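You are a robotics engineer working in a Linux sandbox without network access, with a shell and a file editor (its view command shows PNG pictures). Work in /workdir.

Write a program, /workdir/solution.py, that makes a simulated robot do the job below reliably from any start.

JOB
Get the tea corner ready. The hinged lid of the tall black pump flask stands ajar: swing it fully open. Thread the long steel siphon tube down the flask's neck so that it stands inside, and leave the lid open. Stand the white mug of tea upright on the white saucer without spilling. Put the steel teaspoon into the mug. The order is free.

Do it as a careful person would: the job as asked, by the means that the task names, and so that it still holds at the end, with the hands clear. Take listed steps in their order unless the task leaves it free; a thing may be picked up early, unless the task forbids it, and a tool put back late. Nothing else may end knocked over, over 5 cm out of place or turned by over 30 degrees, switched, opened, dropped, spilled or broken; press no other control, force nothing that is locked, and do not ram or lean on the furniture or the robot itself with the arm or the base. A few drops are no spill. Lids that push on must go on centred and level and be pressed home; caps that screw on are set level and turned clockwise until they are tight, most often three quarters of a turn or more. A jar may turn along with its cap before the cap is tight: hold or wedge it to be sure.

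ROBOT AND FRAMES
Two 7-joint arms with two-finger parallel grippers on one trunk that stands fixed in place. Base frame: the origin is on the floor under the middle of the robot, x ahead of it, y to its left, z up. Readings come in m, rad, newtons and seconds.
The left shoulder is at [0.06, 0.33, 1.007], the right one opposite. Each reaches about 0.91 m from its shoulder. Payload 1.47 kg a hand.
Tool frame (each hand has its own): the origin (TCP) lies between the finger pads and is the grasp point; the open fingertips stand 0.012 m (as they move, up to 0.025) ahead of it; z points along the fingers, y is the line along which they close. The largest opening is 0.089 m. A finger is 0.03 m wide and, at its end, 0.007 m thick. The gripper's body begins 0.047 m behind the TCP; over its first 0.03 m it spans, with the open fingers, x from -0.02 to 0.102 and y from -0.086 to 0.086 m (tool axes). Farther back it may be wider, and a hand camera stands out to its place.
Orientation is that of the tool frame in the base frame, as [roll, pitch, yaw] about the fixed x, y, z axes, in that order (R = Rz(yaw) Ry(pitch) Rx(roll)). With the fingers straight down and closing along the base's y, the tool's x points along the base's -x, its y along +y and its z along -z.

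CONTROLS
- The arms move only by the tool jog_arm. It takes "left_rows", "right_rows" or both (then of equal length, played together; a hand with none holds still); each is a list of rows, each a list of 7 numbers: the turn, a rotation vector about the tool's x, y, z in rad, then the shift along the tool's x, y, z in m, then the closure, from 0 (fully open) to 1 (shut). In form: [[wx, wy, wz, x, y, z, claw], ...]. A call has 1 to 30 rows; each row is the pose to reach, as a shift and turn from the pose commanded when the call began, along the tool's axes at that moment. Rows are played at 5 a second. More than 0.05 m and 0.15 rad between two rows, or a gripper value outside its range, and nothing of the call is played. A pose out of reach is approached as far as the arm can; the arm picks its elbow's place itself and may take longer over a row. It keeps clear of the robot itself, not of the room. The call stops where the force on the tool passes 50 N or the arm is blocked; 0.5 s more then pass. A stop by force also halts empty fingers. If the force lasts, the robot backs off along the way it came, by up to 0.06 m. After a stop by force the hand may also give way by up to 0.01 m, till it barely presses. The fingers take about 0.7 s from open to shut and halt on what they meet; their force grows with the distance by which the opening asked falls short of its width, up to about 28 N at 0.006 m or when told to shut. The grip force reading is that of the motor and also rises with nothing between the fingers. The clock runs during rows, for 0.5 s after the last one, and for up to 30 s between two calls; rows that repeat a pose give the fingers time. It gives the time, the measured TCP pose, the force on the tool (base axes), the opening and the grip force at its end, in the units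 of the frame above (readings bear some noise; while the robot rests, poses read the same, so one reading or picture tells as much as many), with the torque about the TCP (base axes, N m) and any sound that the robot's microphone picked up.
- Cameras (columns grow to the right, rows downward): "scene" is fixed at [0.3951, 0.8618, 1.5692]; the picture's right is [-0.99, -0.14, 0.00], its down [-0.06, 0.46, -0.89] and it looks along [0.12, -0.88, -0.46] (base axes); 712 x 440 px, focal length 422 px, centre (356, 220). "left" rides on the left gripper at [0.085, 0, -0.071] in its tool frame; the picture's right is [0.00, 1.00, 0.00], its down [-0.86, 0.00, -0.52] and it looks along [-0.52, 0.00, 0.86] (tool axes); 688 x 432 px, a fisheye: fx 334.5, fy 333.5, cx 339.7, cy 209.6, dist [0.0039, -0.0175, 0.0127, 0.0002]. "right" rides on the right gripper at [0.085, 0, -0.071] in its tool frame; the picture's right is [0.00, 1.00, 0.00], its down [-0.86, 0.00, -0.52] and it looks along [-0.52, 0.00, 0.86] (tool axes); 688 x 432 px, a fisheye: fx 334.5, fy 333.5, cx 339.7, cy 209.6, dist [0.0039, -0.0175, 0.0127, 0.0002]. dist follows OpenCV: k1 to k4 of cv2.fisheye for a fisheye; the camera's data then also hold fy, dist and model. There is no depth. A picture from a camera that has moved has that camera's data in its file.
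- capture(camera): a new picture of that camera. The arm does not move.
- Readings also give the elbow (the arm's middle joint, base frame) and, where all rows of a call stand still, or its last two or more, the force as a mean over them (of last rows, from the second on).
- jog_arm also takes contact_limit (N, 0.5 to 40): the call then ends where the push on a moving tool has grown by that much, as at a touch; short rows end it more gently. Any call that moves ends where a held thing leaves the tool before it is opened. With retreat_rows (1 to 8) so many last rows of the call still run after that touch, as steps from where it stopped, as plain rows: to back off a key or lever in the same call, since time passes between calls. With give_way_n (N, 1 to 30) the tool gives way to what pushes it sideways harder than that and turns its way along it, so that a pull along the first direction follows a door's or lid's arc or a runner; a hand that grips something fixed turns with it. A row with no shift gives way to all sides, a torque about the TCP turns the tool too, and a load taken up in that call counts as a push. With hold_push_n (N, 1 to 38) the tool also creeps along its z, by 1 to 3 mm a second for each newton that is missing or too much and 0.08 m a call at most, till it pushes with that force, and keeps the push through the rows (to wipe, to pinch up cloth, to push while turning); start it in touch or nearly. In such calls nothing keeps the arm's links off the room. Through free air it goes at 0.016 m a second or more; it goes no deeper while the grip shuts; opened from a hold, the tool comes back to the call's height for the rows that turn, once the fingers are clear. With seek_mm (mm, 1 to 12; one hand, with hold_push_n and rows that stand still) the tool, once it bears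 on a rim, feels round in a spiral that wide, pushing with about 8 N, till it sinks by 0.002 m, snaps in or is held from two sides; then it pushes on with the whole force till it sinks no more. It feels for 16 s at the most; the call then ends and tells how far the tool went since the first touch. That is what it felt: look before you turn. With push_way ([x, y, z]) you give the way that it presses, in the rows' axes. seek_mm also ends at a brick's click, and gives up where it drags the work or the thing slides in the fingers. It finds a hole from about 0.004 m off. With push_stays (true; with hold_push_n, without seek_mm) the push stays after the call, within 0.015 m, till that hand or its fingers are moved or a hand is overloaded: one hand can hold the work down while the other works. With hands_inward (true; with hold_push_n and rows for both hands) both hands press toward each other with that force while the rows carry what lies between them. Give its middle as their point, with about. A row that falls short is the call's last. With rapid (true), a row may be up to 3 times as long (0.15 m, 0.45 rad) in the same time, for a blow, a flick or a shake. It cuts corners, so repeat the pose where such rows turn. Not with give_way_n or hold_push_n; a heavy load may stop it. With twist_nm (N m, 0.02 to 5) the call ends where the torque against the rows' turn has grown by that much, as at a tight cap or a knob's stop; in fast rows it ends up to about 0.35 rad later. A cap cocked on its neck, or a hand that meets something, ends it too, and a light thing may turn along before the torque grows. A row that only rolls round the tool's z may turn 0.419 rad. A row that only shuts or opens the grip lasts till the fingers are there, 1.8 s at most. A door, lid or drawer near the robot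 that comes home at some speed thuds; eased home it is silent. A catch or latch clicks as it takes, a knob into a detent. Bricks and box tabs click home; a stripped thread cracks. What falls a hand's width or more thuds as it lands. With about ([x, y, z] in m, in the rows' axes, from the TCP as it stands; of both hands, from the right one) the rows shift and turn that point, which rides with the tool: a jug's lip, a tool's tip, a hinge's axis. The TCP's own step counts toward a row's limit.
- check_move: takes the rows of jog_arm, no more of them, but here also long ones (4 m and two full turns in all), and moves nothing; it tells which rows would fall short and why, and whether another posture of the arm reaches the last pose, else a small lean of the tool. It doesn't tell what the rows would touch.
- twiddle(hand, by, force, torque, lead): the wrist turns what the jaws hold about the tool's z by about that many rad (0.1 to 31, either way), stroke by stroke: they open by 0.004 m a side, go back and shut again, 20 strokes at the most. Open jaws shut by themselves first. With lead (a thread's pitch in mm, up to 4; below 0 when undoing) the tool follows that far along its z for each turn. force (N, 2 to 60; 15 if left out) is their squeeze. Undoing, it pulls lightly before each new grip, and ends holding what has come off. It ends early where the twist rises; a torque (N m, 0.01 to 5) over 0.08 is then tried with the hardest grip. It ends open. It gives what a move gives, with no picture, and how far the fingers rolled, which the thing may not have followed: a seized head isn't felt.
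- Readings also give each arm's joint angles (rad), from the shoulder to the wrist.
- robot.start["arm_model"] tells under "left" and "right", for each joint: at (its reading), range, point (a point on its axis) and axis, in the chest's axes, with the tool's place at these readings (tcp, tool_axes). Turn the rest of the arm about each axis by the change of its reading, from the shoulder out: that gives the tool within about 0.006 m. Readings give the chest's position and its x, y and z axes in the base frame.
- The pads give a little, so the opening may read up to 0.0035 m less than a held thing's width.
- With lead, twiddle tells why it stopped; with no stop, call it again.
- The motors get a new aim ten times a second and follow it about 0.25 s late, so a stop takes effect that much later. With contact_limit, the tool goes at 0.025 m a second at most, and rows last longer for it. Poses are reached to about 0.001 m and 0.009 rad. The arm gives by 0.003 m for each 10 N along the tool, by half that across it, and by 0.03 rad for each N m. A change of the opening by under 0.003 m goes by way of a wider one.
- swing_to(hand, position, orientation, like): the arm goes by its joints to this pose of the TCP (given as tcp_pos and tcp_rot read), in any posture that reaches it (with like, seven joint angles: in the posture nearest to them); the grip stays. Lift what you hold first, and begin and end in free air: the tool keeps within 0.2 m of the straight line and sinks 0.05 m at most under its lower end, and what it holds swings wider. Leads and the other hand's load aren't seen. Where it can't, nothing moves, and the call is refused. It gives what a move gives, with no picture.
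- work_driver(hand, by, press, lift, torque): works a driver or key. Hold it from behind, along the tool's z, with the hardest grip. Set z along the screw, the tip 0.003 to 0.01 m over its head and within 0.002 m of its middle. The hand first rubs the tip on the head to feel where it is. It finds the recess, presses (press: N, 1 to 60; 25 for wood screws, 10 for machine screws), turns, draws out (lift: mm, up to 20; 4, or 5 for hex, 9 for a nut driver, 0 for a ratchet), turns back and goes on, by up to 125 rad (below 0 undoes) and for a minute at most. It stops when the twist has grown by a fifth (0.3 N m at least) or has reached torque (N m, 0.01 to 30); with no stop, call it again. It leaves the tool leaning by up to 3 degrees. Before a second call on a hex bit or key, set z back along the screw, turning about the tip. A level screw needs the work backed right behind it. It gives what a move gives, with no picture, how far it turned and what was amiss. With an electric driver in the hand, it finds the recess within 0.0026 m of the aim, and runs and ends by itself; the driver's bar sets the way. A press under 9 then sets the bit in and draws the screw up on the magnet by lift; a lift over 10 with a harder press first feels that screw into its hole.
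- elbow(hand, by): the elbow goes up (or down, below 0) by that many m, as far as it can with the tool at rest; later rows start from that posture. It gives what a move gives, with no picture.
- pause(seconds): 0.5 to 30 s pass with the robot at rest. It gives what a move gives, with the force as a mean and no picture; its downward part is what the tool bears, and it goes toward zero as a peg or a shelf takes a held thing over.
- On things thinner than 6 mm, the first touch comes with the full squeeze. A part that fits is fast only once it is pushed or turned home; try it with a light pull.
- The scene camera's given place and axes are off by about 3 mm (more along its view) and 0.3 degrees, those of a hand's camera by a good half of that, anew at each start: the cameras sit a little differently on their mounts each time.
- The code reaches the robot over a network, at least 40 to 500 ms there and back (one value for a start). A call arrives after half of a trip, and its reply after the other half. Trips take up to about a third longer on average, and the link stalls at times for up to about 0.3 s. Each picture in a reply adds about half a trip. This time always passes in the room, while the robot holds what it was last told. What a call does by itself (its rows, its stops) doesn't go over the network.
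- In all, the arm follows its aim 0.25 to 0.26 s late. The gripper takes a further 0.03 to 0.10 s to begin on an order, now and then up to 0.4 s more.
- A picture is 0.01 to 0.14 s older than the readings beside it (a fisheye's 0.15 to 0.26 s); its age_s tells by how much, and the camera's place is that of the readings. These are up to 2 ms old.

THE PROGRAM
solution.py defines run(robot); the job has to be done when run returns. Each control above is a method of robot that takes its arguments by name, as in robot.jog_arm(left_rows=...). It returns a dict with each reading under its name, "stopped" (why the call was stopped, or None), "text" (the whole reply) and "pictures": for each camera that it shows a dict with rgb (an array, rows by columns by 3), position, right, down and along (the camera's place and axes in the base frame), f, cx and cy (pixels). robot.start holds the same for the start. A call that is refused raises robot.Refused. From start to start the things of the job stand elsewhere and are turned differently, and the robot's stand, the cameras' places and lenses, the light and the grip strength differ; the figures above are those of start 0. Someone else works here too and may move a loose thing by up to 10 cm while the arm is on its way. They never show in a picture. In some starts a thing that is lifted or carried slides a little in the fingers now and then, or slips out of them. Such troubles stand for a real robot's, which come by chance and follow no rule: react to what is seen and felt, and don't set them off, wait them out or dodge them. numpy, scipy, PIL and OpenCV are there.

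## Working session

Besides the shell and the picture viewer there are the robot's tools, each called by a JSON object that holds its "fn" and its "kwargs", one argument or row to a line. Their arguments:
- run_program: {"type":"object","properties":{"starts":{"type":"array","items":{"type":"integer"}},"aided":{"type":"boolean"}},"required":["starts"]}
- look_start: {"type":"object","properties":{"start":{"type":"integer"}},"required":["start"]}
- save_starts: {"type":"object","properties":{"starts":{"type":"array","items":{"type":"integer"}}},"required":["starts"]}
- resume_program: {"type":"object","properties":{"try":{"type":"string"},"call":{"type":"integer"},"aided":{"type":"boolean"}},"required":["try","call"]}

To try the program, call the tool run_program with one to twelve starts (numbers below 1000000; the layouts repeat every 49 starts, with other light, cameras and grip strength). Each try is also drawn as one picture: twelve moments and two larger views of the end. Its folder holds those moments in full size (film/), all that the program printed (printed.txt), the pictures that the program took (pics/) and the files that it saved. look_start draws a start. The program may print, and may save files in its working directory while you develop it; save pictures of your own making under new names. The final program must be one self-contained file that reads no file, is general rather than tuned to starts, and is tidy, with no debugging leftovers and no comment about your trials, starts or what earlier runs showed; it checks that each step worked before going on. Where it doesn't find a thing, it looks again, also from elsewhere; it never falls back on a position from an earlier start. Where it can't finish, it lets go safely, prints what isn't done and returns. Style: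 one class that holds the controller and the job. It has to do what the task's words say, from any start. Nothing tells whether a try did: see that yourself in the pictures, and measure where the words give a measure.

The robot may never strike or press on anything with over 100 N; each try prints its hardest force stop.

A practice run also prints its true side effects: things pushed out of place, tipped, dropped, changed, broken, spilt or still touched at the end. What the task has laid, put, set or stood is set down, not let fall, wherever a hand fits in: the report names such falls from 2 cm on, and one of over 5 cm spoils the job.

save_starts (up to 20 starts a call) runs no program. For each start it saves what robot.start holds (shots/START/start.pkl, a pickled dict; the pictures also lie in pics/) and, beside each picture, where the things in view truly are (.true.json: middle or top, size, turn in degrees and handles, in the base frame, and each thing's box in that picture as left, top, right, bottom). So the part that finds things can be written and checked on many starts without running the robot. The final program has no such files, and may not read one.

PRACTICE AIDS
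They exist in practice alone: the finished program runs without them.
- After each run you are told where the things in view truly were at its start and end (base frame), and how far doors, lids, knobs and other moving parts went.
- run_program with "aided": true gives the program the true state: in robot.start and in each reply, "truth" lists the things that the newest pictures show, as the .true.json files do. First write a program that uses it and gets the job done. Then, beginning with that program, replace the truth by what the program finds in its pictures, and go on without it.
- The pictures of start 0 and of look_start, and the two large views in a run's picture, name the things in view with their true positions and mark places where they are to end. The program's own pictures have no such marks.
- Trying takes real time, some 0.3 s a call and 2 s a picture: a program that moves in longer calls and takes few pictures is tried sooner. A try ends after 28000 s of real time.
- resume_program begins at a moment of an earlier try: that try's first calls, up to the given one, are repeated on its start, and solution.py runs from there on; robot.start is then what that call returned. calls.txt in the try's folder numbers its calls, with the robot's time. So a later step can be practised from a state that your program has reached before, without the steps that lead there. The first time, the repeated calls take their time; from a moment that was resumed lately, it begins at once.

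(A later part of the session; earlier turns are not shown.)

```bash
cd /workdir && wc -l dev/parts/*.py && cat dev/parts/0_head.py dev/parts/1_core.py
```

```text
  117 dev/parts/0_head.py
  458 dev/parts/1_core.py
  127 dev/parts/2a_sight.py
  166 dev/parts/2b_things.py
   52 dev/parts/2c_flask.py
  100 dev/parts/2d_track.py
   58 dev/parts/3a_take.py
  496 dev/parts/3b_job.py
 1574 total
"""Gets the tea corner ready: lid open, siphon in the flask, mug on the saucer, spoon in the mug."""
from contextlib import suppress
from types import SimpleNamespace

import cv2
import numpy as np
from scipy.spatial.transform import Rotation

HANDS = ("left", "right")
X, Y, Z = np.eye(3)
COUNTER, SINK = 0.900, 0.768

# The kitchen's fittings, measured from the corner where the counter's front edge meets the side wall.
# A solid is a box (x0, x1, y0, y1, z0, z1) or a post (x, y, radius, z0, z1).
ROOM = {
    "counter": [(0.0, 0.7, 0.0, 2.5, 0.0, COUNTER)],
    "walls": [(-1.5, 0.8, -0.3, -0.015, 0.0, 2.6), (0.0, 0.7, -0.1, 0.005, 0.0, 0.985), (0.56, 0.9, -0.3, 2.5, 0.0, 2.6)],
    "cabinet": [(-0.03, 0.7, -0.1, 0.335, 1.497, 2.6)],
    "tap": [(0.40, 0.6, 0.82, 1.17, COUNTER, 1.26)],
    "bottles": [(0.376, 0.534, 0.044, COUNTER, 1.13), (0.376, 0.534, 0.025, 1.13, 1.197),
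                (0.453, 0.608, 0.044, COUNTER, 1.197), (0.523, 0.503, 0.044, COUNTER, 1.197),
                (0.478, 0.700, 0.056, COUNTER, 1.125)],
    "unseen": [(0.0, 0.6, 0.0, 0.8, COUNTER, 1.0)],
}
# The parts of the counter that are looked over, one after another.
SPOTS = [(0.22, 0.66), (0.15, 0.36), (0.08, 0.56), (0.32, 0.42), (0.12, 0.14), (0.40, 0.20)]
# Where the granite ends: (from, to, way onto the granite, way off it).
GRANITE_BORDERS = [
    ((0.0, 0.03, 0.888), (0.0, 0.72, 0.888), (1, 0, 0.3), (-0.5, 0, -1)),
    ((0.02, -0.015, 0.983), (0.5, -0.015, 0.983), (0, 1, -0.5), (0, -0.5, 1)),
    ((0.07, SINK, COUNTER), (0.4, SINK, COUNTER), (0, -1, 0), (0, 1, 0)),
    ((0.027, 0.82, COUNTER), (0.027, 1.2, COUNTER), (-0.5, 0, 0), (1, 0, 0)),
]

# Balls that enclose the right arm, stretched upright: (link, x, y, z from the shoulder, radius).
ARM_BALLS = np.array([
    (1, 0, .095, 0, .055), (1, 0, .09, .12, .052), (1, 0, .045, .125, .054), (1, 0, 0, .14, .056),
    (1, 0, 0, .19, .052), (2, .02, 0, .24, .052), (2, .052, 0, .293, .056), (2, .052, -.045, .293, .05),
    (3, .052, -.09, .293, .05), (3, .012, -.095, .335, .044), (3, -.025, -.085, .38, .048),
    (3, -.025, -.04, .385, .048), (3, -.025, 0, .40, .05), (3, -.025, 0, .45, .046),
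    (4, -.025, 0, .50, .046), (4, -.025, -.04, .54, .044), (4, -.025, -.075, .585, .04),
    (4, -.025, -.07, .635, .046), (5, -.025, -.03, .635, .044), (5, -.025, 0, .635, .046),
    (5, -.065, 0, .635, .046)])
# Balls that enclose the hand's camera, its body and the wrist's end, in the tool frame.
HAND_BALLS = np.array([
    (.089, 0, -.088, .026), (.055, 0, -.11, .016), (-.041, 0, -.10, .026), (-.041, 0, -.118, .026),
    *[(x, y, -.057, .011) for x in (-.012, .012) for y in (-.041, -.014, .014, .041)],
    (0, 0, -.074, .025), (0, .029, -.074, .025), (0, -.029, -.074, .025), (0, .021, -.10, .033),
    (0, -.021, -.10, .033), (0, .011, -.135, .039), (0, -.011, -.135, .039), (0, 0, -.165, .044),
    (0, 0, -.205, .044), (0, 0, -.25, .048)])
CAMERA_AT = np.array([0.085, 0.0, -0.071])
CAMERA_SQUINT = 0.34
WIDEST = 0.089
FAR = 0.05
PIXEL = 0.00125
# How like a thing a spot looks: by chance, enough for a closer look, and beyond doubt.
CHANCE, LIKELY, SURE = 0.25, 0.42, 0.62
# What may stand between a camera and each thing, or be taken for it.
HIDERS = {"mug": ("bottles", "flask", "lid"), "saucer": ("bottles", "flask", "lid", "mug"),
          "siphon": ("bottles", "flask", "lid", "mug"), "spoon": ("bottles", "flask", "lid", "mug", "siphon")}

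# The flask, in a frame on the floor under its axis with x toward the spout; the lid, in a frame on its hinge.
FLASK = [(0, 0, .072, COUNTER, 1.148), (.06, .135, -.027, .027, 1.125, 1.177), (.023, .06, -.006, .006, 1.175, 1.193),
         (-.107, -.06, -.011, .011, .99, 1.13), (-.08, -.056, -.02, .02, 1.14, 1.187)]
LID = [(.068, 0, .067, 0, .04), (.068, 0, .024, -.014, .048), (.12, .165, -.027, .027, .005, .035),
       (.16, .198, -.022, .022, .005, .02)]
# Their outlines: (radius, z) of body, steel band, collar, lid and plunger; half the corners of handle, spout and beak.
FLASK_RINGS = [[(.071, .901), (.069, .92), (.0677, 1.01), (.0662, 1.1116)], [(.072, 1.1116), (.072, 1.13)],
               [(.0668, 1.13), (.0636, 1.1762)], [(.063, 0), (.063, .0274), (.0506, .039), (.032, .0434)],
               [(.0214, 0), (.0214, -.008)]]
FLASK_HALVES = [[(x, .0045, z) for x in xs for z in zs] for xs, zs in
                [((-.066, -.097), (.997, 1.005)), ((-.094, -.102), (1.002, 1.117)), ((-.066, -.097), (1.114, 1.122))]]
FLASK_HALVES += [[(x, y, z) for x, y, zs in sections for z in zs] for sections in
                 [[(.06, .025, (1.14, 1.1744)), (.1114, .0176, (1.14, 1.1744)), (.13, .011, (1.136, 1.1706))],
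                  [(.12, .027, (.0044, .03)), (.152, .021, (.006, .019)), (.194, .014, (.005,))]]]
HINGE = np.array([-0.068, 0.0, 1.179])
LID_OPEN, LID_SLACK = np.radians(95), np.radians(5)
NECK = 1.150

# The siphon, in a frame on its flange with z from the tip to the head: (z, radius) of balls that enclose it.
SIPHON_BALLS = np.array([(0, 0, z, r) for z, r in [(.016, .02), (-.006, .026), (-.02, .017)]]
                        + [(0, 0, z, .007) for z in np.linspace(-.04, -.205, 10)])
SIPHON_LENGTH, SIPHON_WIDTH, SIPHON_SEAT, SIPHON_OPENING = 0.2105, 0.047, 0.016, 0.064
SIPHON_LYING = (0, 0, 0.0245), Rotation.from_euler("y", 84.3, degrees=True).as_matrix()
# How far short of its seat the siphon may be let go where the hand does not fit in, and what that costs.
RISES = {0.016: 0.0, 0.03: 0.8, 0.045: 2.0, 0.06: 3.9, 0.08: 6.4, 0.11: 9.4}
MUG_RADIUS, MUG_HEIGHT, MUG_CARRY, MUG_PULL = 0.0385, 0.089, 0.042, 1.6
MUG_HANDLE = np.array([(.044, 0, .074), (.053, 0, .074), (.061, 0, .071), (.067, 0, .063), (.069, 0, .052),
                       (.069, 0, .042), (.066, 0, .032), (.059, 0, .025), (.05, 0, .021)])
MUG_BALLS = np.array([(0, 0, .03, .042), (0, 0, .06, .042), (.058, 0, .05, .024)])
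SAUCER_RADIUS, SAUCER_HEIGHT, SAUCER_FLOOR = 0.081, 0.021, 0.006
SPOON_LENGTH, SPOON_OPENING = 0.140, 0.036
SPOON_BALLS = np.array([(x, 0, .008, r) for x, r in [(-.06, .01), (-.02, .008), (.005, .008), (.03, .012), (.052, .018)]])
BALLS = {"siphon": SIPHON_BALLS, "mug": MUG_BALLS, "spoon": SPOON_BALLS}
# The stretches along which the long things can be pinched, from the heavy end on.
SHAFTS = {"siphon": [(0, 0, -.05), (0, 0, -.19)], "spoon": [(.008, 0, .011), (-.047, 0, .002)]}
PINCH_OPENING = 0.028
SHAPES = {"siphon": [(0, 0, 0.024, -0.025, 0.027), (0, 0, 0.005, -SIPHON_LENGTH, 0)],
          "mug": [(0, 0, MUG_RADIUS, 0, MUG_HEIGHT), (0.03, 0.079, -0.009, 0.009, 0.015, 0.085)],
          "saucer": [(0, 0, SAUCER_RADIUS, 0, SAUCER_HEIGHT)], "spoon": [(-0.07, 0.07, -0.014, 0.014, 0, 0.014)]}


class Trouble(Exception):
    """A step did not go as it should."""


class NoWay(Trouble):
    """No safe way was found for a move."""


class Lost(Trouble):
    """A thing is nowhere to be seen."""


class TeaCorner:
    """The controller and the job."""

    def __init__(self, robot):
        self.robot = robot
        self.now = robot.start
        self.rng = np.random.default_rng(0)
        self.chest = np.array(self.now["chest position"], float)
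        self.chain = {hand: self.read_chain(hand) for hand in HANDS}
        self.aim = {hand: self.tool(hand) for hand in HANDS}
        self.claw = {hand: 0.0 for hand in HANDS}
        self.load = {hand: np.zeros((0, 4)) for hand in HANDS}
        self.held, self.grip, self.width, self.trail = None, np.eye(4), 0.0, []
        self.solids, self.places, self.frames = {}, {}, {}
        self.scenes, self.lifted = [], set()
        self.corner, self.lid = np.zeros(3), 0.0
        self.resting = {hand: True for hand in HANDS}
        self.trunk = [self.post(-0.10, 0.0, 0.035, 0.7, 1.55), self.box(-0.14, 0.01, -0.09, 0.09, 1.49, 1.60),
                      self.box(-0.17, 0.17, -0.48, 0.48, 0.0, 0.745)]

    # ---------------------------------------------------------------- geometry

    @staticmethod
    def unit(v):
        v = np.asarray(v, float)
        return v / np.linalg.norm(v, axis=-1, keepdims=True)

    @staticmethod
    def mesh(*choices):
        """All combinations of the choices, as one flat array for each."""
        return [part.ravel() for part in np.meshgrid(*choices)]

    @staticmethod
    def bearing(angle):
        return np.stack([np.cos(angle), np.sin(angle), np.zeros_like(angle, float)], -1)

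    @staticmethod
    def pose(place=(0, 0, 0), axes=np.eye(3)):
        """4 x 4 poses from places and rotation matrices."""
        place = np.asarray(place, float)
        T = np.zeros(np.broadcast_shapes(place.shape[:-1], axes.shape[:-2]) + (4, 4))
        T[..., :3, :3], T[..., :3, 3], T[..., 3, 3] = axes, place, 1
        return T

    @staticmethod
    def spin(axis, angle):
        """Rotation matrices about unit axes."""
        turn = np.asarray(angle, float)[..., None] * axis
        return Rotation.from_rotvec(turn.reshape(-1, 3)).as_matrix().reshape(turn.shape + (3,))

    @classmethod
    def facing(cls, heading, pitch, roll=0.0):
        """Tool axes with the fingers at this heading and pitch below level; at no roll the camera is beneath."""
        return cls.spin(Z, heading) @ cls.spin(Y, np.asarray(pitch) + np.pi / 2) @ cls.spin(Z, roll)

    @staticmethod
    def shifted(T, by):
        T = np.array(T, float)
        T[..., :3, 3] += by
        return T

    @staticmethod
    def carry(T, points):
        """Points of a pose's own frame, in the base frame."""
        return np.asarray(points, float) @ np.swapaxes(T[..., :3, :3], -1, -2) + (
            T[..., None, :3, 3] if T.ndim > 2 else T[:3, 3])

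    @staticmethod
    def apart(A, B):
        """Distance and angle between two poses."""
        cosine = (np.trace(A[:3, :3].T @ B[:3, :3]) - 1) / 2
        return np.linalg.norm(A[:3, 3] - B[:3, 3]), np.arccos(np.clip(cosine, -1, 1))

    @classmethod
    def between(cls, A, B, count):
        """Evenly spaced poses after A, ending at B."""
        turn = Rotation.from_matrix(A[:3, :3].T @ B[:3, :3]).as_rotvec()
        part = np.arange(1, count + 1)[:, None] / count
        poses = np.tile(np.eye(4), (count, 1, 1))
        poses[:, :3, :3] = A[:3, :3] @ Rotation.from_rotvec(part * turn).as_matrix()
        poses[:, :3, 3] = A[:3, 3] + part * (B[:3, 3] - A[:3, 3])
        return poses

    @classmethod
    def trace(cls, poses, step, turn):
        """The way through these poses in short steps, without its first pose."""
        parts = []
        for A, B in zip(poses[:-1], poses[1:]):
            distance, angle = cls.apart(A, B)
            parts.append(cls.between(A, B, int(np.ceil(max(distance / step, angle / turn, 1.0) - 1e-6))))
        return np.concatenate(parts)

    def climb(self, score, rows, spread, rounds, brood, shrink=0.8):
        """Betters each row of parameters by random steps that shrink; gives the rows and their scores, best first."""
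        rows, values, each = np.array(rows, float), score(rows), np.arange(len(rows))
        for k in range(rounds):
            steps = self.rng.normal(0, 1, (len(rows), brood, rows.shape[1])) * self.rng.uniform(0.2, 1.2, (brood, 1))
            tries = rows[:, None] + steps * spread * shrink ** k
            scores = score(tries.reshape(-1, rows.shape[1])).reshape(len(rows), brood)
            better = scores.max(1) > values
            rows[better], values[better] = tries[each, scores.argmax(1)][better], scores.max(1)[better]
        order = np.argsort(-values)
        return rows[order], values[order]

    # ---------------------------------------------------------------- solids to keep clear of

    @classmethod
    def box(cls, x0, x1, y0, y1, z0, z1, frame=np.eye(4)):
        low, high = np.array([x0, y0, z0]), np.array([x1, y1, z1])
        return frame @ cls.pose((low + high) / 2), (high - low) / 2, None

    @classmethod
    def post(cls, x, y, radius, z0, z1, frame=np.eye(4), bore=None):
        middle = 0.0 if bore is None else (radius + bore) / 2
        return frame @ cls.pose((x, y, (z0 + z1) / 2)), np.array([radius - middle, (z1 - z0) / 2]), middle

    @staticmethod
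    def gap(solids, centres, radii):
        """For each group of balls, the distance to the nearest solid, up to FAR."""
        groups = np.ascontiguousarray(centres.reshape(-1, *centres.shape[-2:]).T, np.float32)
        radii, least = np.float32(radii)[:, None], np.full(groups.shape[2], FAR)
        low, high = (groups - radii).min(1).T - FAR, (groups + radii).max(1).T + FAR
        for frame, half, middle in solids:
            extent = np.abs(frame[:3, :3]) @ (half if middle is None else half[[0, 0, 1]] + (middle, middle, 0))
            near = ((low < frame[:3, 3] + extent) & (high > frame[:3, 3] - extent)).all(1)
            if near.any():
                x, y, z = np.float32(frame[:3, :3].T) @ (groups[..., near].reshape(3, -1) - np.float32(frame[:3, 3:]))
                sides = (x, y, z) if middle is None else (np.sqrt(x * x + y * y) - float(middle), z)
                parts = [np.abs(side) - float(size) for side, size in zip(sides, half)]
                outside = np.sqrt(sum(np.maximum(part, 0) ** 2 for part in parts))
                gaps = (outside + np.minimum(np.maximum.reduce(parts), 0)).reshape(len(radii), -1) - radii
                least[near] = np.minimum(least[near], gaps.min(0))
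        return least.reshape(centres.shape[:-2])

    def scenery(self, skip=()):
        return [solid for name, solids in self.solids.items() if name not in skip for solid in solids]

    @classmethod
    def build(cls, shape, frame=np.eye(4)):
        return [(cls.box if len(sizes) == 6 else cls.post)(*sizes, frame) for sizes in shape]

    # ---------------------------------------------------------------- the arms' model

    def read_chain(self, hand):
        """The arm's joint lines, tool pose and balls with all joints at zero."""
        model = self.now["arm_model"][hand]
        lines = np.stack([np.c_[self.unit(model["axis"]), np.zeros(7)], np.c_[model["point"] + self.chest, np.ones(7)]], 2)
        links = self.links(self.twists(lines), -np.array([model["at"]]))[0]
        tool = self.pose(model["tcp"] + self.chest, Rotation.from_matrix(np.transpose(model["tool_axes"])).as_matrix())
        lines = links @ lines
        return SimpleNamespace(
            lines=lines, twists=self.twists(lines), tool=links[6] @ tool, range=np.array(model["range"]),
            base=lines[0, :3, 1], shoulder=lines[1, :3, 1],
            balls=lines[0, :3, 1] + ARM_BALLS[:, 1:4] * (1, 1 if hand == "right" else -1, 1))

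    @staticmethod
    def twists(lines):
        twists = np.zeros((len(lines), 4, 4))
        twists[:, :3, :3] = np.cross(np.eye(3), lines[:, None, :3, 0])
        twists[:, :3, 3] = np.cross(lines[:, :3, 1], lines[:, :3, 0])
< truncated lines 285-331 >
...t from locking."""
        limits, unlocked = self.chain[hand].range, np.hypot(np.sin(q[..., [1, 5]]), np.cos(q[..., [2, 4]]))
        margins = q - limits[:, 0], limits[:, 1] - q, q[..., [3]] - 0.50, 2 * unlocked - (0.5, 0.25)
        return np.concatenate(margins, -1).min(-1)

    def spare_reach(self, poses, hands=HANDS):
        """Roughly how much farther than to these tool poses the nearest of these hands could reach."""
        wrists = poses[..., :3, 3] - 0.246 * poses[..., :3, 2]
        return 0.71 - np.min([np.linalg.norm(wrists - self.chain[hand].shoulder, axis=-1) for hand in hands], 0)

    @staticmethod
    def fingertip(opening):
        """How far the fingertips stand ahead of the TCP at this opening."""
        return np.sqrt(0.055 ** 2 - (opening / 2 - 0.009) ** 2) - 0.0295

    def finger_balls(self, opening):
        tip, half, part = self.fingertip(opening), opening / 2, max(opening, 0.0) / WIDEST
        balls = [(x, half + 0.0035, tip - back, 0.0045) for x, back in
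                 ((-0.011, 0.004), (0, 0.004), (0.011, 0.004), (-0.011, 0.014), (0.011, 0.014))]
        balls += [(x, half + 0.007, tip - back, 0.009) for x in (-0.007, 0.007) for back in (0.022, 0.036)]
        knuckle = np.array([0, 0.043 + 0.034 * part ** 0.75, -0.040 - 0.028 * part ** 1.6, 0.012])
        balls += [knuckle, (knuckle + (0, half + 0.007, tip - 0.046, 0.014)) / 2]
        return np.concatenate([np.array(balls) * (1, side, 1, 1) for side in (-1, 1)])

    def bare_balls(self, opening):
        return np.concatenate([HAND_BALLS, self.finger_balls(opening)])

    def hand_balls(self, hand):
        return np.concatenate([self.bare_balls(self.opening(hand)), self.load[hand]])

    def hand_gap(self, poses, balls, solids):
        return self.gap(solids, self.carry(poses, balls[:, :3]), balls[:, 3])

    def arm_balls(self, hand, q):
        chain = self.chain[hand]
        links = self.links(chain.twists, q)
        moved = links[:, ARM_BALLS[:, 0].astype(int), :3]
        return (moved[..., :3] @ chain.balls[..., None])[..., 0] + moved[..., 3], links[:, 6] @ chain.tool

    def limb(self, hand, laden=True):
        """Centres and radii of the balls that enclose an arm and its hand as they stand."""
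        balls = self.hand_balls(hand) if laden else self.bare_balls(self.opening(hand))
        arm = self.arm_balls(hand, self.joints(hand)[None])[0][0]
        return np.r_[arm, self.carry(self.tool(hand), balls[:, :3])], np.r_[ARM_BALLS[:, 4], balls[:, 3] + 0.002]

    @staticmethod
    def ball_gap(centres, radii, others, other_radii):
        """For each group of balls, the distance to the nearest of the other balls."""
        centres, others = np.float32(centres), np.float32(others)
        gaps = centres @ np.swapaxes(-2 * others, -1, -2)
        gaps += (centres ** 2).sum(-1)[..., None] + 1e-5
        gaps += (others ** 2).sum(-1)[..., None, :]
        return (np.sqrt(gaps, out=gaps) - np.float32(radii[:, None] + other_radii)).min((1, 2))

    def arm_gap(self, hand, q, balls, solids, alone=False):
        """The arm's least distance to the solids, and that of arm and hand to the robot itself."""
        arm, tool = self.arm_balls(hand, q)
        grip, upper = self.carry(tool, balls[:, :3]), ARM_BALLS[:, 0] < 4
        centres, radii = np.concatenate([arm, grip], 1), np.r_[ARM_BALLS[:, 4], balls[:, 3]]
        columns = [self.post(*chain.base[:2], 0.065, 0.7, 1.06) for chain in self.chain.values()]
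        body = [self.gap(self.trunk, centres, radii) - 0.01, self.gap(columns, centres[:, 5:], radii[5:]),
                self.ball_gap(grip, balls[:, 3], arm[:, upper], ARM_BALLS[upper, 4]),
                self.ball_gap(grip[:, :1], balls[:1, 3], arm[:, ~upper], ARM_BALLS[~upper, 4]) + 0.01]
        if not alone:
            body.append(self.ball_gap(centres, radii, *self.limb(self.other(hand))))
        return np.minimum(self.gap(solids, arm, ARM_BALLS[:, 4]), np.minimum.reduce(body) - 0.015)

    # ---------------------------------------------------------------- planning

    def rate(self, hand, along, balls, alone=False):
        """The worth of runs of postures, from the room and the joint travel that they leave, and which are safe."""
        room = self.arm_gap(hand, along.reshape(-1, 7), balls, self.scenery(), alone).reshape(along.shape[:2]).min(1)
        slack = self.slack(hand, along).min(1)
        return np.minimum(room, 0.035) / 0.035 + np.minimum(slack, 0.35) / 0.35, (room > 0.003) & (slack > 0.04)

    def postures(self, hand, ways, balls, alone=False):
        """First postures from which the arm can follow these tool ways: the ways' indices, postures and worths."""
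        limits, seeds = self.chain[hand].range, int(np.clip(1200 // max(len(ways), 1), 8, 200))
        q = self.rng.uniform(limits[:, 0] * 0.8, limits[:, 1] * 0.8, (len(ways), seeds, 7))
        q[:, :seeds // 2] = self.joints(hand) + self.rng.normal(0, 0.5, (len(ways), seeds // 2, 7))
        q[:, 0] = self.joints(hand)
        index = np.repeat(np.arange(len(ways)), seeds)
        q, met = self.solve(hand, q.reshape(-1, 7), ways[index, 0], 25)
        met &= self.slack(hand, q) > 0.04
        met[met] = self.rate(hand, q[met, None], balls, alone)[1]
        along, good = self.follow(hand, q[met], ways[index[met]])
        index, along = index[met][good], along[good]
        worth, safe = self.rate(hand, along, balls, alone)
        return index[safe], along[safe, 0], worth[safe]

    def routes(self, hand, goals, bends, ways, balls):
        """Tool routes toward the goal postures, with their worths and which are safe.

        A row of bends bows a route in joint space, and shifts the tool early, midway and late.
        A load is best kept low, and the higher it is, the farther from the counter's edge and the sink.
        """
        start, own, part = self.joints(hand), self.hand_balls(hand), np.linspace(0, 1, 41)
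        done = np.interp(part, (0, 0.12, 0.88, 1), (0, 0.04, 0.96, 1))[:, None]
        q = start + done * (goals[:, None] - start) + np.sin(np.pi * done) * bends[:, None, :7]
        shifts = np.array([np.interp(part, (0, 0.15, 0.5, 0.85, 1), knot) for knot in np.eye(5)[1:4]]).T
        poses = self.shifted(self.tool_at(hand, q.reshape(-1, 7)).reshape(len(goals), -1, 4, 4),
                             0.15 * shifts @ bends[:, 7:].reshape(-1, 3, 3))
        gaps, places = self.hand_gap(poses, own, self.scenery()), poses[..., :3, 3]
        need = np.minimum.reduce([np.full(gaps.shape, 0.022)] + [
            np.minimum(gaps[:, [end]] - 0.003, 0.010) + 0.06 * np.linalg.norm(places - places[:, [end]], axis=-1)
            for end in (0, -1)])
        lack = np.maximum(need - gaps, 0)
        along, good = self.follow(hand, np.tile(start, (len(goals), 1)), np.concatenate([poses[:, 1:], ways[:, 1:]], 1))
        (going, clear), (there, safe) = self.rate(hand, along[:, 3:39:2], own), self.rate(hand, along[:, 39:], balls)
        worth = (there + 0.4 * (going - 2) - 0.1 * np.linalg.norm(np.diff(along[:, :40], axis=1), axis=-1).sum(1)
                 - 30 * lack.max(1) - 100 * lack.mean(1) - 1.0 * ~good)
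        if len(self.load[hand]):
            x, y, z = np.moveaxis(self.carry(poses, self.load[hand][:, :3]) - self.corner, -1, 0)
            x, y, z = x.min(2), y.max(2), z.max(2) - COUNTER
            brink = 0.08 + 0.4 * z
            worth -= (40 * np.maximum(brink - x, 0) + 15 * np.maximum(brink + y - SINK, 0) + 3 * (z - z[:, :1])).mean(1)
        return poses[:, 1:], worth, good & clear & safe & ~lack.any(1)

    def plan(self, hand, ways, merit, balls):
        """Picks one of the tool ways and breeds a free route to its start: (way's index, route), or None."""
        balls, best, bred = self.hand_balls(hand) if balls is None else balls, None, []
        index, goals, hope = self.postures(hand, ways, balls)
        merit = merit[index]
        hope = hope + merit - 0.1 * np.linalg.norm(goals - self.joints(hand), axis=1)
        order = np.argsort(-hope)
        backs = np.zeros((len(order), 16))
        backs[:, 7:10], backs[:, 13:] = -0.3 * self.aim[hand][:3, 2], -0.5 * ways[index, 0, :3, 2]
        tries = [(goal, backs[goal] * back) for goal in order[:32] for back in (0, 1)]
        if len(self.load[hand]):
            tries += [(goal, np.r_[np.zeros(7), early * X, early / 2 * X, 0, 0, 0]) for goal in order[:32] for early in (0.4, 0.8)]
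        for generation in range(20 if len(order) else 0):
            picked, bends = (np.array(part) for part in zip(*tries))
            routes, worth, safe = self.routes(hand, goals[picked], bends, ways[index[picked]], balls)
            worth += merit[picked]
            k = np.argmax(worth + 1000 * safe)
            if safe[k] and (best is None or worth[k] > best[0]):
                best = worth[k], index[picked[k]], routes[k]
            if best and best[0] > hope.max() - 0.3 - 0.15 * generation:
                break
            bred = sorted(bred + list(zip(worth + safe, tries)), key=lambda entry: -entry[0])[:12]
            tries = [(goal, bend + self.rng.normal(0, spread, 16) * (self.rng.random(16) < 0.5))
                     for _, (goal, bend) in bred for spread in (0.1, 0.2, 0.3, 0.5)]
            tries += [(goal, backs[goal] + self.rng.normal(0, 0.3, 16)) for goal in self.rng.choice(order[:200], 16)]
        return best and best[1:]

    # ---------------------------------------------------------------- readings and moves

    @staticmethod
    def other(hand):
        return "left" if hand == "right" else "right"

    def tool(self, hand):
        return self.pose(self.now[hand + "_tcp_pos"], Rotation.from_euler("xyz", self.now[hand + "_tcp_rot"]).as_matrix())

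    def joints(self, hand):
        return np.array(self.now[hand + "_joint angles"], float)

    def opening(self, hand):
        return float(self.now[hand + "_opening"])

    def settle(self, hand, reply, aim):
        """Takes a move's readings; tells whether the hand got where it was sent."""
        self.now = reply
        self.resting[hand] = False
        distance, angle = self.apart(aim, self.tool(hand))
        close = not reply["stopped"] and distance < 0.004 and angle < 0.03
        self.aim[hand] = aim if close else self.tool(hand)
        if len(self.load[hand]) and self.claw[hand] == 1 and self.opening(hand) < max(self.width - 0.03, 0.001):
            name = self.release(hand)
            self.set_fingers(hand, 0.01)
            raise Trouble(f"the {name} slipped out of the fingers")
        return not reply["stopped"] and distance < 0.012 and angle < 0.08

    def jog(self, hand, poses, step=0.03, turn=0.12, **options):
        """Moves the tool straight from pose to pose; tells whether it arrived without a stop."""
        way = self.trace([self.aim[hand], *poses], step, turn)
        for part in np.array_split(way, int(np.ceil(len(way) / 30))):
            own = np.linalg.inv(self.aim[hand]) @ part
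            rows = np.c_[Rotation.from_matrix(own[:, :3, :3]).as_rotvec(), own[:, :3, 3],
                         np.full(len(own), self.claw[hand])]
            arrived = self.settle(hand, self.robot.jog_arm(**{hand + "_rows": rows.tolist()}, **options), part[-1])
            if len(self.load[hand]):
                self.trail += list(part[:1 + np.argmin([sum(self.apart(pose, self.aim[hand])) for pose in part])])
            if not arrived:
                return False
        return True

    def set_fingers(self, hand, opening):
        claw = float(np.clip(1 - opening / WIDEST, 0, 1))
        if claw != self.claw[hand]:
            self.claw[hand] = claw
            self.jog(hand, [self.aim[hand]] * 2)

    def move(self, hand, poses, step=0.03, turn=0.12):
        if not self.jog(hand, poses, step, turn):
            raise Trouble(f"the {hand} hand did not get where it was sent ({self.now['stopped'] or 'out of reach'})")

    def travel(self, hand, route):
        """Follows a planned route, gently with a load, leaving out poses that lie too close together."""
        kept, (step, turn) = [self.aim[hand]], (0.025, 0.1) if len(self.load[hand]) else (0.04, 0.13)
        for pose, after in zip(route[:-1], route[1:]):
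            distance, angle = self.apart(kept[-1], after)
            if distance > step or angle > turn:
                kept.append(pose)
        self.move(hand, kept[1:] + [route[-1]], step, turn)

    def ease(self, hand, poses, limit, step=0.005):
        """Moves the tool slowly and stops at a touch; tells how far short of the last pose it ends."""
        self.jog(hand, poses, step, 0.05, contact_limit=limit)
        return self.apart(self.aim[hand], poses[-1])[0]

    def prospects(self, hand, ways, balls):
        """Each way's worth for this hand if the other arm makes room; -inf where it cannot follow."""
        best = np.full(len(ways), -np.inf)
        index, _, worth = self.postures(hand, ways, balls, alone=True)
        np.maximum.at(best, index, worth)
        return best

    def bring(self, hand, ways, merit, purpose, balls=None):
        """Brings this hand to the start of one of the ways; gives the way's index."""
        found = self.plan(hand, ways, merit, balls)
        if not found:
            raise NoWay(f"no safe way found {purpose}")
        self.travel(hand, found[1])
        return found[0]

    def approach(self, ways, merits, opening, purpose):
        """Brings either hand to the start of one of the ways, by their merits for each; gives the hand and the way's index."""
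        balls = self.bare_balls(opening)
        worth = {hand: np.max(merits[hand] + self.prospects(hand, ways, balls), initial=-np.inf) - 0.3 * self.resting[hand]
                 for hand in merits}
        for hand in sorted(worth, key=worth.get, reverse=True):
            if np.isfinite(worth[hand]):
                if not self.held:
                    self.rest(self.other(hand))
                if opening < self.opening(hand):
                    self.set_fingers(hand, opening)
                usable = np.flatnonzero(np.isfinite(merits[hand]))
                with suppress(NoWay):
                    k = self.bring(hand, ways[usable], merits[hand][usable], purpose, balls)
                    self.set_fingers(hand, opening)
                    return hand, usable[k]
        raise NoWay(f"no safe way found {purpose}")

    def rest(self, hand):
        """Parks a hand on its own side, off the counter."""
        if self.resting[hand]:
            return
        rand, side = self.rng.uniform, 1 if hand == "left" else -1
        places = rand((0.05, 0.3, 1.05), (0.32, 0.65, 1.3), (200, 3)) * (1, side, 1)
        poses = self.pose(places, self.facing(rand(-np.pi, np.pi, 200), rand(1.2, np.pi / 2, 200)))
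        poses = poses[self.hand_gap(poses, self.hand_balls(hand), self.scenery()) > 0.04]
        with suppress(NoWay):
            self.bring(hand, poses[:, None], 8 * np.minimum(self.corner[0] - 0.12 - poses[:, 0, 3], 0), "to rest")
            self.resting[hand] = True
```

```bash
cd /workdir && cat dev/parts/2a_sight.py dev/parts/2b_things.py
```

```text
    # ---------------------------------------------------------------- pictures

    @staticmethod
    def project(view, points):
        """Pixels of points in the base frame; those behind the camera fall outside the picture."""
        x, y, z = np.moveaxis((np.asarray(points, float) - view.position) @ view.axes.T, -1, 0)
        if view.dist is None:
            scale = 1 / np.maximum(z, 1e-3)
        else:
            off = np.sqrt(x * x + y * y) + 1e-9
            angle = np.minimum(np.arctan2(off, z), 1.5)
            scale = angle * np.polyval(np.r_[view.dist[::-1], 1], angle ** 2) / off
        return np.stack([view.cx + view.f * scale * x, view.cy + view.fy * scale * y], -1)

    @staticmethod
    def sample(image, pixels):
        """The image's values at these pixels, zero outside it."""
        flat = pixels.reshape(-1, 2)
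        rows = np.zeros((len(flat) // 1024 + 1, 1024, 2), np.float32)
        rows.reshape(-1, 2)[:len(flat)] = np.clip(flat, -9, 9999)
        values = cv2.remap(image, rows, None, cv2.INTER_LINEAR).reshape((-1,) + image.shape[2:])
        return values[:len(flat)].reshape(pixels.shape[:-1] + image.shape[2:])

    @staticmethod
    def blur(image, sigma):
        return cv2.GaussianBlur(image, (0, 0), sigma)

    @classmethod
    def slopes(cls, shade, sigma):
        shade = cls.blur(shade, sigma)
        return cv2.Sobel(shade, -1, 1, 0, scale=0.125), cv2.Sobel(shade, -1, 0, 1, scale=0.125)

    def cover(self, view, centres, radii):
        """The pixels that these balls cover."""
        mask = np.zeros(view.shade.shape, np.uint8)
        turn = np.arange(16)[:, None] * np.pi / 8
        for centre, radius in zip(centres, radii):
            ray = centre - view.position
            distance = np.linalg.norm(ray)
            if ray @ view.axes[2] > 0.3 * distance and distance > 1.2 * radius:
                side = self.unit(np.cross(ray, view.axes[0]))
                rim = np.cos(turn) * side + np.sin(turn) * np.cross(ray / distance, side)
                outline = self.project(view, centre + rim * radius * distance / np.sqrt(distance ** 2 - radius ** 2))
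                cv2.fillConvexPoly(mask, np.round(outline).astype(np.int32), 1)
        return mask > 0

    def read_picture(self, picture):
        """A picture with its camera, its measures of edge and speckle, and the pixels that the robot leaves free."""
        rgb = picture["rgb"].astype(np.float32)
        view = SimpleNamespace(
            rgb=rgb, shade=np.log(rgb.mean(2) + 10), position=np.array(picture["position"]),
            axes=np.array([picture["right"], picture["down"], picture["along"]]), f=picture["f"],
            fy=picture.get("fy", picture["f"]), cx=picture["cx"], cy=picture["cy"],
            dist=np.array(picture["dist"]) if picture.get("model") == "fisheye" else None)
        gx, gy = self.slopes(view.shade, 0.8)
        view.slope = np.dstack([gx, gy])
        xx, yy, xy = (self.blur(part, 2.5) for part in (gx * gx, gy * gy, gx * gy))
        weakest = np.maximum((xx + yy) / 2 - np.hypot((xx - yy) / 2, xy), 0)
        view.speckle = weakest / (weakest + 0.012 ** 2)
        rows, columns = np.indices(view.shade.shape)
        hidden = (view.dist is not None) & (np.hypot(columns - view.cx, rows - view.cy) > 1.0 * view.f)
        for hand in HANDS:
            hidden = hidden | self.cover(view, *self.limb(hand))
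        view.free = cv2.erode(np.uint8(~hidden), np.ones((5, 5), np.uint8), borderValue=0).astype(np.float32)
        return view

    def capture(self, camera):
        return self.read_picture(self.robot.capture(camera=camera)["pictures"][camera])

    def look(self, points, own, distance, slope, avoid=()):
        """Takes a picture of these points with an empty hand's camera, if possible not from toward the places to avoid."""
        rand, count, target = self.rng.uniform, 4000, np.mean(points, 0)
        hands = [hand for hand in HANDS if not len(self.load[hand])]
        axes = self.facing(rand(-np.pi, np.pi, count), rand(*slope, count), rand(-np.pi, np.pi, count))
        places = target - axes[..., 2] * rand(*distance, (count, 1))
        poses = self.pose(places, axes @ self.spin(Y, CAMERA_SQUINT)) @ self.pose(-CAMERA_AT)
        free = self.hand_gap(poses, self.bare_balls(WIDEST), self.scenery()) > 0.04
        free &= self.spare_reach(poses, hands) > 0.02
        poses, places, axes = poses[free], places[free], axes[free]
        rays = points - places[:, None]
        x, y, z = np.moveaxis(rays @ axes, -1, 0)
        lines = points[:, None] - rays[:, :, None] * np.linspace(0.15, 0.9, 12)[:, None]
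        clear = self.gap(self.scenery([*own, "counter"]), lines, np.full(12, 0.01)) > 0
        for hand in set(HANDS) - set(hands):
            clear &= self.ball_gap(lines.reshape(-1, 12, 3), np.full(12, 0.01), *self.limb(hand, False)).reshape(clear.shape) > 0
        merit = 5 * np.mean(clear & (np.abs(x) < 0.42 * z) & (np.abs(y) < z), 1)
        for place in avoid:
            merit += 2 * np.minimum(np.linalg.norm(axes[..., 2] - self.unit(target - place), axis=1), 0.9)
        best = np.argsort(-merit)[:120]
        return self.capture(self.approach(poses[best, None], dict.fromkeys(hands, merit[best]), WIDEST, "to look")[0])

    @classmethod
    def grid(cls, xs, ys, z=0.0):
        return np.stack(np.broadcast_arrays(xs[None, :], ys[:, None], z), -1)

    def rod_match(self, view, points, radius):
        """How well the view shows both edges of a rod along each row of points: 1 at best, 0 by chance."""
        side = radius * self.unit(np.cross(points[:, -1:] - points[:, :1], points - view.position))
        pixels = self.project(view, np.stack([points - side, points + side]))
        slope = self.sample(view.slope, pixels)
        power, across = (slope ** 2).sum(-1), (slope * self.unit(pixels[1] - pixels[0])).sum(-1) ** 2
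        return ((2 * across - power) / (power + 0.015 ** 2)).min(0).mean(-1)

    # ---------------------------------------------------------------- finding the kitchen

    def find_room(self, views):
        """Places the kitchen where its granite shows speckle and the wall, sink and cupboards next to it do not."""
        points, signs = [], []
        for start, end, inward, outward in GRANITE_BORDERS:
            for point in np.linspace(start, end, 14):
                for way, sign in ((inward, 1), (outward, -1)):
                    points += [point + np.multiply(way, depth) for depth in (0.004, 0.010, 0.018, 0.028, 0.045)]
                    signs += [sign] * 5
        points, signs = np.array(points), np.array(signs)
        best = np.array([0.35, -0.60, 0.0])
        for reach, step in ((0.45, 0.0125), (0.02, 0.002)):
            span = np.arange(-reach, reach + step / 2, step)
            corners = best + self.grid(span[np.abs(span) < 0.25], span).reshape(-1, 3)
            score = 0
            for view in views:
                sharp = np.clip(0.5 / np.linalg.norm(best + points - view.position, axis=1), 0, 1)
                pixels = self.project(view, corners[:, None] + points)
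                score = score + self.sample((view.speckle - 0.5) * view.free, pixels) @ (signs * sharp)
            best = corners[np.argmax(score)]
        self.corner = best + (0.004, -0.003, 0)
        self.solids = {name: self.build(shape, self.pose(self.corner)) for name, shape in ROOM.items()}

    # ---------------------------------------------------------------- finding things on the counter

    def from_above(self, view):
        """The view as seen straight down from its place, with measures of how each spot differs from granite."""
        origin, height = self.corner + (-0.2, -0.12, COUNTER), view.position[2] - COUNTER
        pixels = self.project(view, origin + self.grid(np.arange(720) * PIXEL, np.arange(960) * PIXEL))
        rgb, free = np.log(self.sample(self.blur(view.rgb, 0.6), pixels) + 10), self.sample(view.free, pixels)
        cx, cy = (view.position - origin)[:2] / PIXEL
        plan = SimpleNamespace(position=view.position, axes=np.array([X, Y, -Z]), f=height / PIXEL, fy=height / PIXEL,
                               cx=cx, cy=cy, dist=None, free=cv2.erode(free, np.ones((3, 3))))
        plan.detail = np.linalg.norm(np.gradient(pixels, axis=0), axis=-1).astype(np.float32)
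        plan.detail = np.minimum(plan.detail, np.linalg.norm(np.gradient(pixels, axis=1), axis=-1).astype(np.float32))
        granite = np.zeros(free.shape, bool)
        granite[100:700, 165:520] = free[100:700, 165:520] > 0.9
        granite &= plan.detail >= np.median(plan.detail[granite]) if granite.any() else False
        if granite.sum() < 2000:
            granite[:], plan.free[:] = True, 0
        shade = rgb.mean(2)
        gx, gy = self.slopes(shade, 0.7)
        power = gx * gx + gy * gy
        usual = np.median(power[granite]) + 1e-6
        shade, (blue, green) = shade - np.median(shade[granite]), self.off_colour(rgb, granite, plan.free)
        plan.fields = {"edge": np.dstack([gy * gy - gx * gx, -2 * gx * gy]) / (power + 2 * usual)[..., None],
                       "plain": 1 - 2 * power / (power + usual), "light": np.clip(shade / 0.35, -1, 1),
                       "dark": np.clip(-shade / 0.7, -1, 1), "green": np.clip(green / 3, -1, 1),
                       "odd": 0.8 - 8 / (8 + blue * blue + green * green)}
        return plan

    def off_colour(self, rgb, granite, free):
        """How much bluer and greener than granite of the same shade each spot is, in units of the usual scatter."""
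        parts = rgb @ np.float32([(1 / 3, -1, -0.5), (1 / 3, 0, 1), (1 / 3, 1, -0.5)]) * free[..., None]
        parts = (self.blur(parts, 0.8) - self.blur(parts, 12) / (self.blur(free, 12)[..., None] + 1e-3)) * free[..., None]
        shade, tints = parts[..., :1], parts[..., 1:]
        flecks = np.abs(shade[granite, 0]) >= np.median(np.abs(shade[granite]))
        tints = tints - shade * np.median(tints[granite][flecks] / (shade[granite][flecks] + 1e-9), 0)
        return np.moveaxis(tints / (1.5 * np.median(np.abs(tints[granite]), 0) + 1e-4), -1, 0)

    def outline(self, view, solids):
        """The pixels that these solids cover."""
        mask, turn = np.zeros(view.free.shape, np.uint8), self.bearing(np.arange(16) * np.pi / 8)
        for frame, half, middle in solids:
            rim = np.array(self.mesh((-1, 1), (-1, 1), (0,))).T * half if middle is None else turn * (half[0] + middle)
            corners = self.carry(frame, np.r_[rim - half[-1] * Z, rim + half[-1] * Z])
            corners[:, 2] = np.minimum(corners[:, 2], view.position[2] - 0.02)
            cv2.fillConvexPoly(mask, cv2.convexHull(np.round(self.project(view, corners)).astype(np.int32)), 1)
        return mask

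    def weigh(self, plan, name, smear=0.0):
        """A plan's measures, weighted by how well this thing would be seen at each spot."""
        hidden = [solid for other in HIDERS.get(name, ()) for solid in self.solids.get(other, [])]
        weight = plan.free * np.minimum(plan.detail, 1) * (1 - cv2.dilate(self.outline(plan, hidden), np.ones((7, 7))))
        fields = {kind: (field.T * weight.T).T.copy() for kind, field in plan.fields.items()} | {"seen": weight}
        if smear:
            fields = {kind: self.blur(field, smear / PIXEL) for kind, field in fields.items()}
        return plan, fields

    def match(self, seen, frames, marks):
        """How well the weighed plans bear out a thing's marks at each of these poses."""
        frames, total = np.float32(frames), np.zeros(len(frames))
        turns = frames[:, :3, :3].transpose(1, 0, 2)
        for kind, rows in marks.items():
            rows = np.float32(rows)
            places, (tx, ty, tz) = turns @ rows[:, :3].T + frames[:, :3, 3].T[..., None], turns @ rows[:, 3:6].T
            for plan, fields in seen:
                x, y, z = places - np.float32(plan.position)[:, None, None]
                if kind == "edge":
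                    nx, ny, nz = ty * z - tz * y, tz * x - tx * z, tx * y - ty * x
                    out = rows[:, 6] / np.sqrt(nx * nx + ny * ny + nz * nz + 1e-8)
                    x, y, z = x + out * nx, y + out * ny, z + out * nz
                scale = np.float32(plan.f) / np.maximum(-z, 1e-3)
                values = self.sample(fields[kind], np.stack([x * scale + float(plan.cx), y * scale + float(plan.cy)], -1))
                if kind == "edge":
                    values = ((values[..., 0] * (ny * ny - nx * nx) - 2 * values[..., 1] * nx * ny)
                              / (nx * nx + ny * ny + 0.02 * z * z))
                total += values @ rows[:, 7]
        return total

    @classmethod
    def marks(cls, *strokes):
        """A thing's marks, by kind, from strokes: (kind, weight, points along it, distance of a tube's outline)."""
        marks = {}
        for kind, weight, points, *sides in strokes:
            points = np.array(points, float)
            along = cls.unit(np.gradient(points, axis=0)) if kind == "edge" else 0 * points
            for side in (-sides[0], sides[0]) if sides else (0,):
                rest = np.tile([side, weight / len(points) / (1 + len(sides))], (len(points), 1))
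                marks[kind] = np.r_[marks.get(kind, np.zeros((0, 8))), np.c_[points, along, rest]]
        spots = marks["edge"][::4, :7]
        return marks | {"seen": np.c_[spots, np.full(len(spots), -CHANCE / len(spots))]}

    @classmethod
    def ring(cls, radius, z, count):
        return cls.bearing((np.arange(count) + 0.5) * 2 * np.pi / count) * radius + z * Z

    def look_of(self, name):
        """What a thing looks like, in its own frame."""
        ring, line = self.ring, np.linspace
        if name == "saucer":
            return self.marks(("edge", 1.2, ring(.0805, .0195, 48)), ("plain", 0.25, ring(.07, .018, 16)),
                              ("light", 0.15, ring(.073, .019, 16)), ("light", -0.2, ring(.087, .019, 16)))
        if name == "mug":
            return self.marks(("edge", 0.47, ring(.038, .088, 40)), ("edge", 0.3, ring(.0345, .088, 24)),
                              ("light", 0.06, ring(.0365, .089, 20)), ("odd", 0.18, ring(.0365, .089, 20)),
                              ("edge", 0.55, MUG_HANDLE, .006), ("edge", -0.16, MUG_HANDLE, .013), ("dark", -0.07, MUG_HANDLE),
                              ("edge", 0.17, ring(.037, .004, 20)), ("edge", 0.18, ring(.034, .048, 16)),
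                              ("dark", 0.09, ring(.026, .045, 10)), ("odd", 0.07, ring(.015, .045, 6)))
        if name == "spoon":
            along = line(-.066, .018, 16)
            handle = np.c_[along, 0 * along, np.interp(along, (-.068, -.045, 0, .02), (.001, .002, .01, .012))]
            bowl = {size: ring(size * np.array([.022, .014, 0]), .008, 16) + .047 * X for size in (.85, 1, 1.25, 1.6, 2.3)}
            near, far = (np.r_[handle[::2] + off * Y, handle[::2] - off * Y] for off in (.006, .011))
            return self.marks(("edge", 0.18, handle[:8], .0038), ("edge", 0.25, handle[8:], .0025), ("edge", 0.45, bowl[1]),
                              ("edge", -0.15, handle[::2]), ("edge", -0.1, line(-.11 * X, -.078 * X, 6), .003),
                              ("light", 0.14, handle), ("dark", 0.22, near), ("dark", 0.1, bowl[1.25]),
                              ("odd", 0.24, handle), ("odd", 0.19, bowl[.85]), ("odd", -0.39, far), ("odd", -0.26, bowl[1.6]),
                              ("odd", -0.18, bowl[2.3]), ("green", -0.31, far), ("plain", -0.12, far))
        tube = line(-.04 * Z, -.206 * Z, 20)
        return self.marks(("edge", 0.58, tube, .004), ("edge", -0.26, tube[::2], .011), ("odd", 0.16, tube),
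                          ("odd", -0.32, np.r_[tube[::2] + .014 * Y, tube[::2] - .014 * Y]),
                          ("edge", 0.13, ring(.0235, .005, 16)), ("edge", 0.17, ring(.0235, -.011, 16)),
                          ("edge", 0.1, ring(.0235, -.016, 16)), ("edge", 0.17, line(-.004 * Z, .004 * Z, 3), .0235),
                          ("dark", 0.16, ring(.016, .002, 8)), ("odd", 0.08, ring(.016, .002, 8)),
                          ("odd", -0.18, ring(.04, 0, 12)), ("edge", -0.1, line(-.01 * Z, .01 * Z, 3), .004),
                          ("edge", -0.13, line(-.216 * Z, -.245 * Z, 5), .004), ("edge", -0.08, line(.04 * Z, .07 * Z, 5), .004))

    def standing(self, name, rows):
        """Poses of a thing that rests on the counter, or of the mug on the saucer, from rows of x, y and heading."""
        places = np.c_[rows[:, :2], np.full(len(rows), COUNTER)]
        if name == "mug" and "saucer" in self.places:
            places[np.linalg.norm(rows[:, :2] - self.places["saucer"][:2], axis=1) < 0.1, 2] += SAUCER_FLOOR
        frames = self.pose(places, self.spin(Z, rows[:, 2]))
        return frames @ self.pose(*SIPHON_LYING) if name == "siphon" else frames

    def search(self, name, plans, known=None):
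        """The best place for a thing, as x, y and heading, and how like the thing it looks there (about 1 at best).

        With a known place, only its surroundings are searched and it has the benefit of the doubt.
        """
        marks, count = self.look_of(name), {"saucer": 1, "mug": 12}.get(name, 60)
        blurred, sharp = ([self.weigh(plan, name, smear) for plan in plans] for smear in (0.002, 0.0))

        def score(rows):
            favour = 0 if known is None else 0.15 * np.exp(-(((rows - known) / (0.01, 0.01, 0.15)) ** 2).sum(1))
            return self.match(sharp, self.standing(name, rows), marks) + favour

        places = self.grid(np.arange(0.0, 0.5, 0.005), np.arange(0.0, 0.76, 0.005)).reshape(-1, 3) + self.corner
        if known is not None:
            places = places[np.linalg.norm(places[:, :2] - known[:2], axis=1) < 0.125]
        rows = np.c_[np.repeat(places[:, :2], count, 0), np.tile(np.arange(count) * 2 * np.pi / count, len(places))]
        for every, keep in ((3, 20000), (1, 1500)):
            few = {kind: part[::every] * np.r_[np.ones(7), len(part) / len(part[::every])] for kind, part in marks.items()}
            scores = np.concatenate([self.match(blurred, self.standing(name, part), few)
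                                     for part in np.array_split(rows, len(rows) // 4000 + 1)])
            rows = rows[np.argsort(-scores)[:keep]]
        rows = rows[np.sort(np.unique(np.round(rows / (0.015, 0.015, 0.3)), axis=0, return_index=True)[1])[:40]]
        rows = rows if known is None else np.r_[rows, [known] * 4]
        rows, values = self.climb(score, rows, (0.003, 0.003, 3.0 / count if count > 1 else 0.0), 12, 16)
        self.rivals = rows, values
        frame = self.standing(name, rows[:1])
        chance = self.match(sharp, frame, {"seen": marks["seen"]})[0]
        return rows[0], (self.match(sharp, frame, marks)[0] - chance) / max(-chance / CHANCE, 0.7)

    def in_sight(self, name, plan):
        """How much of a thing a plan would show at its noted place."""
        return -self.match([self.weigh(plan, name)], self.frames[name][None], {"seen": self.look_of(name)["seen"]})[0] / CHANCE
```

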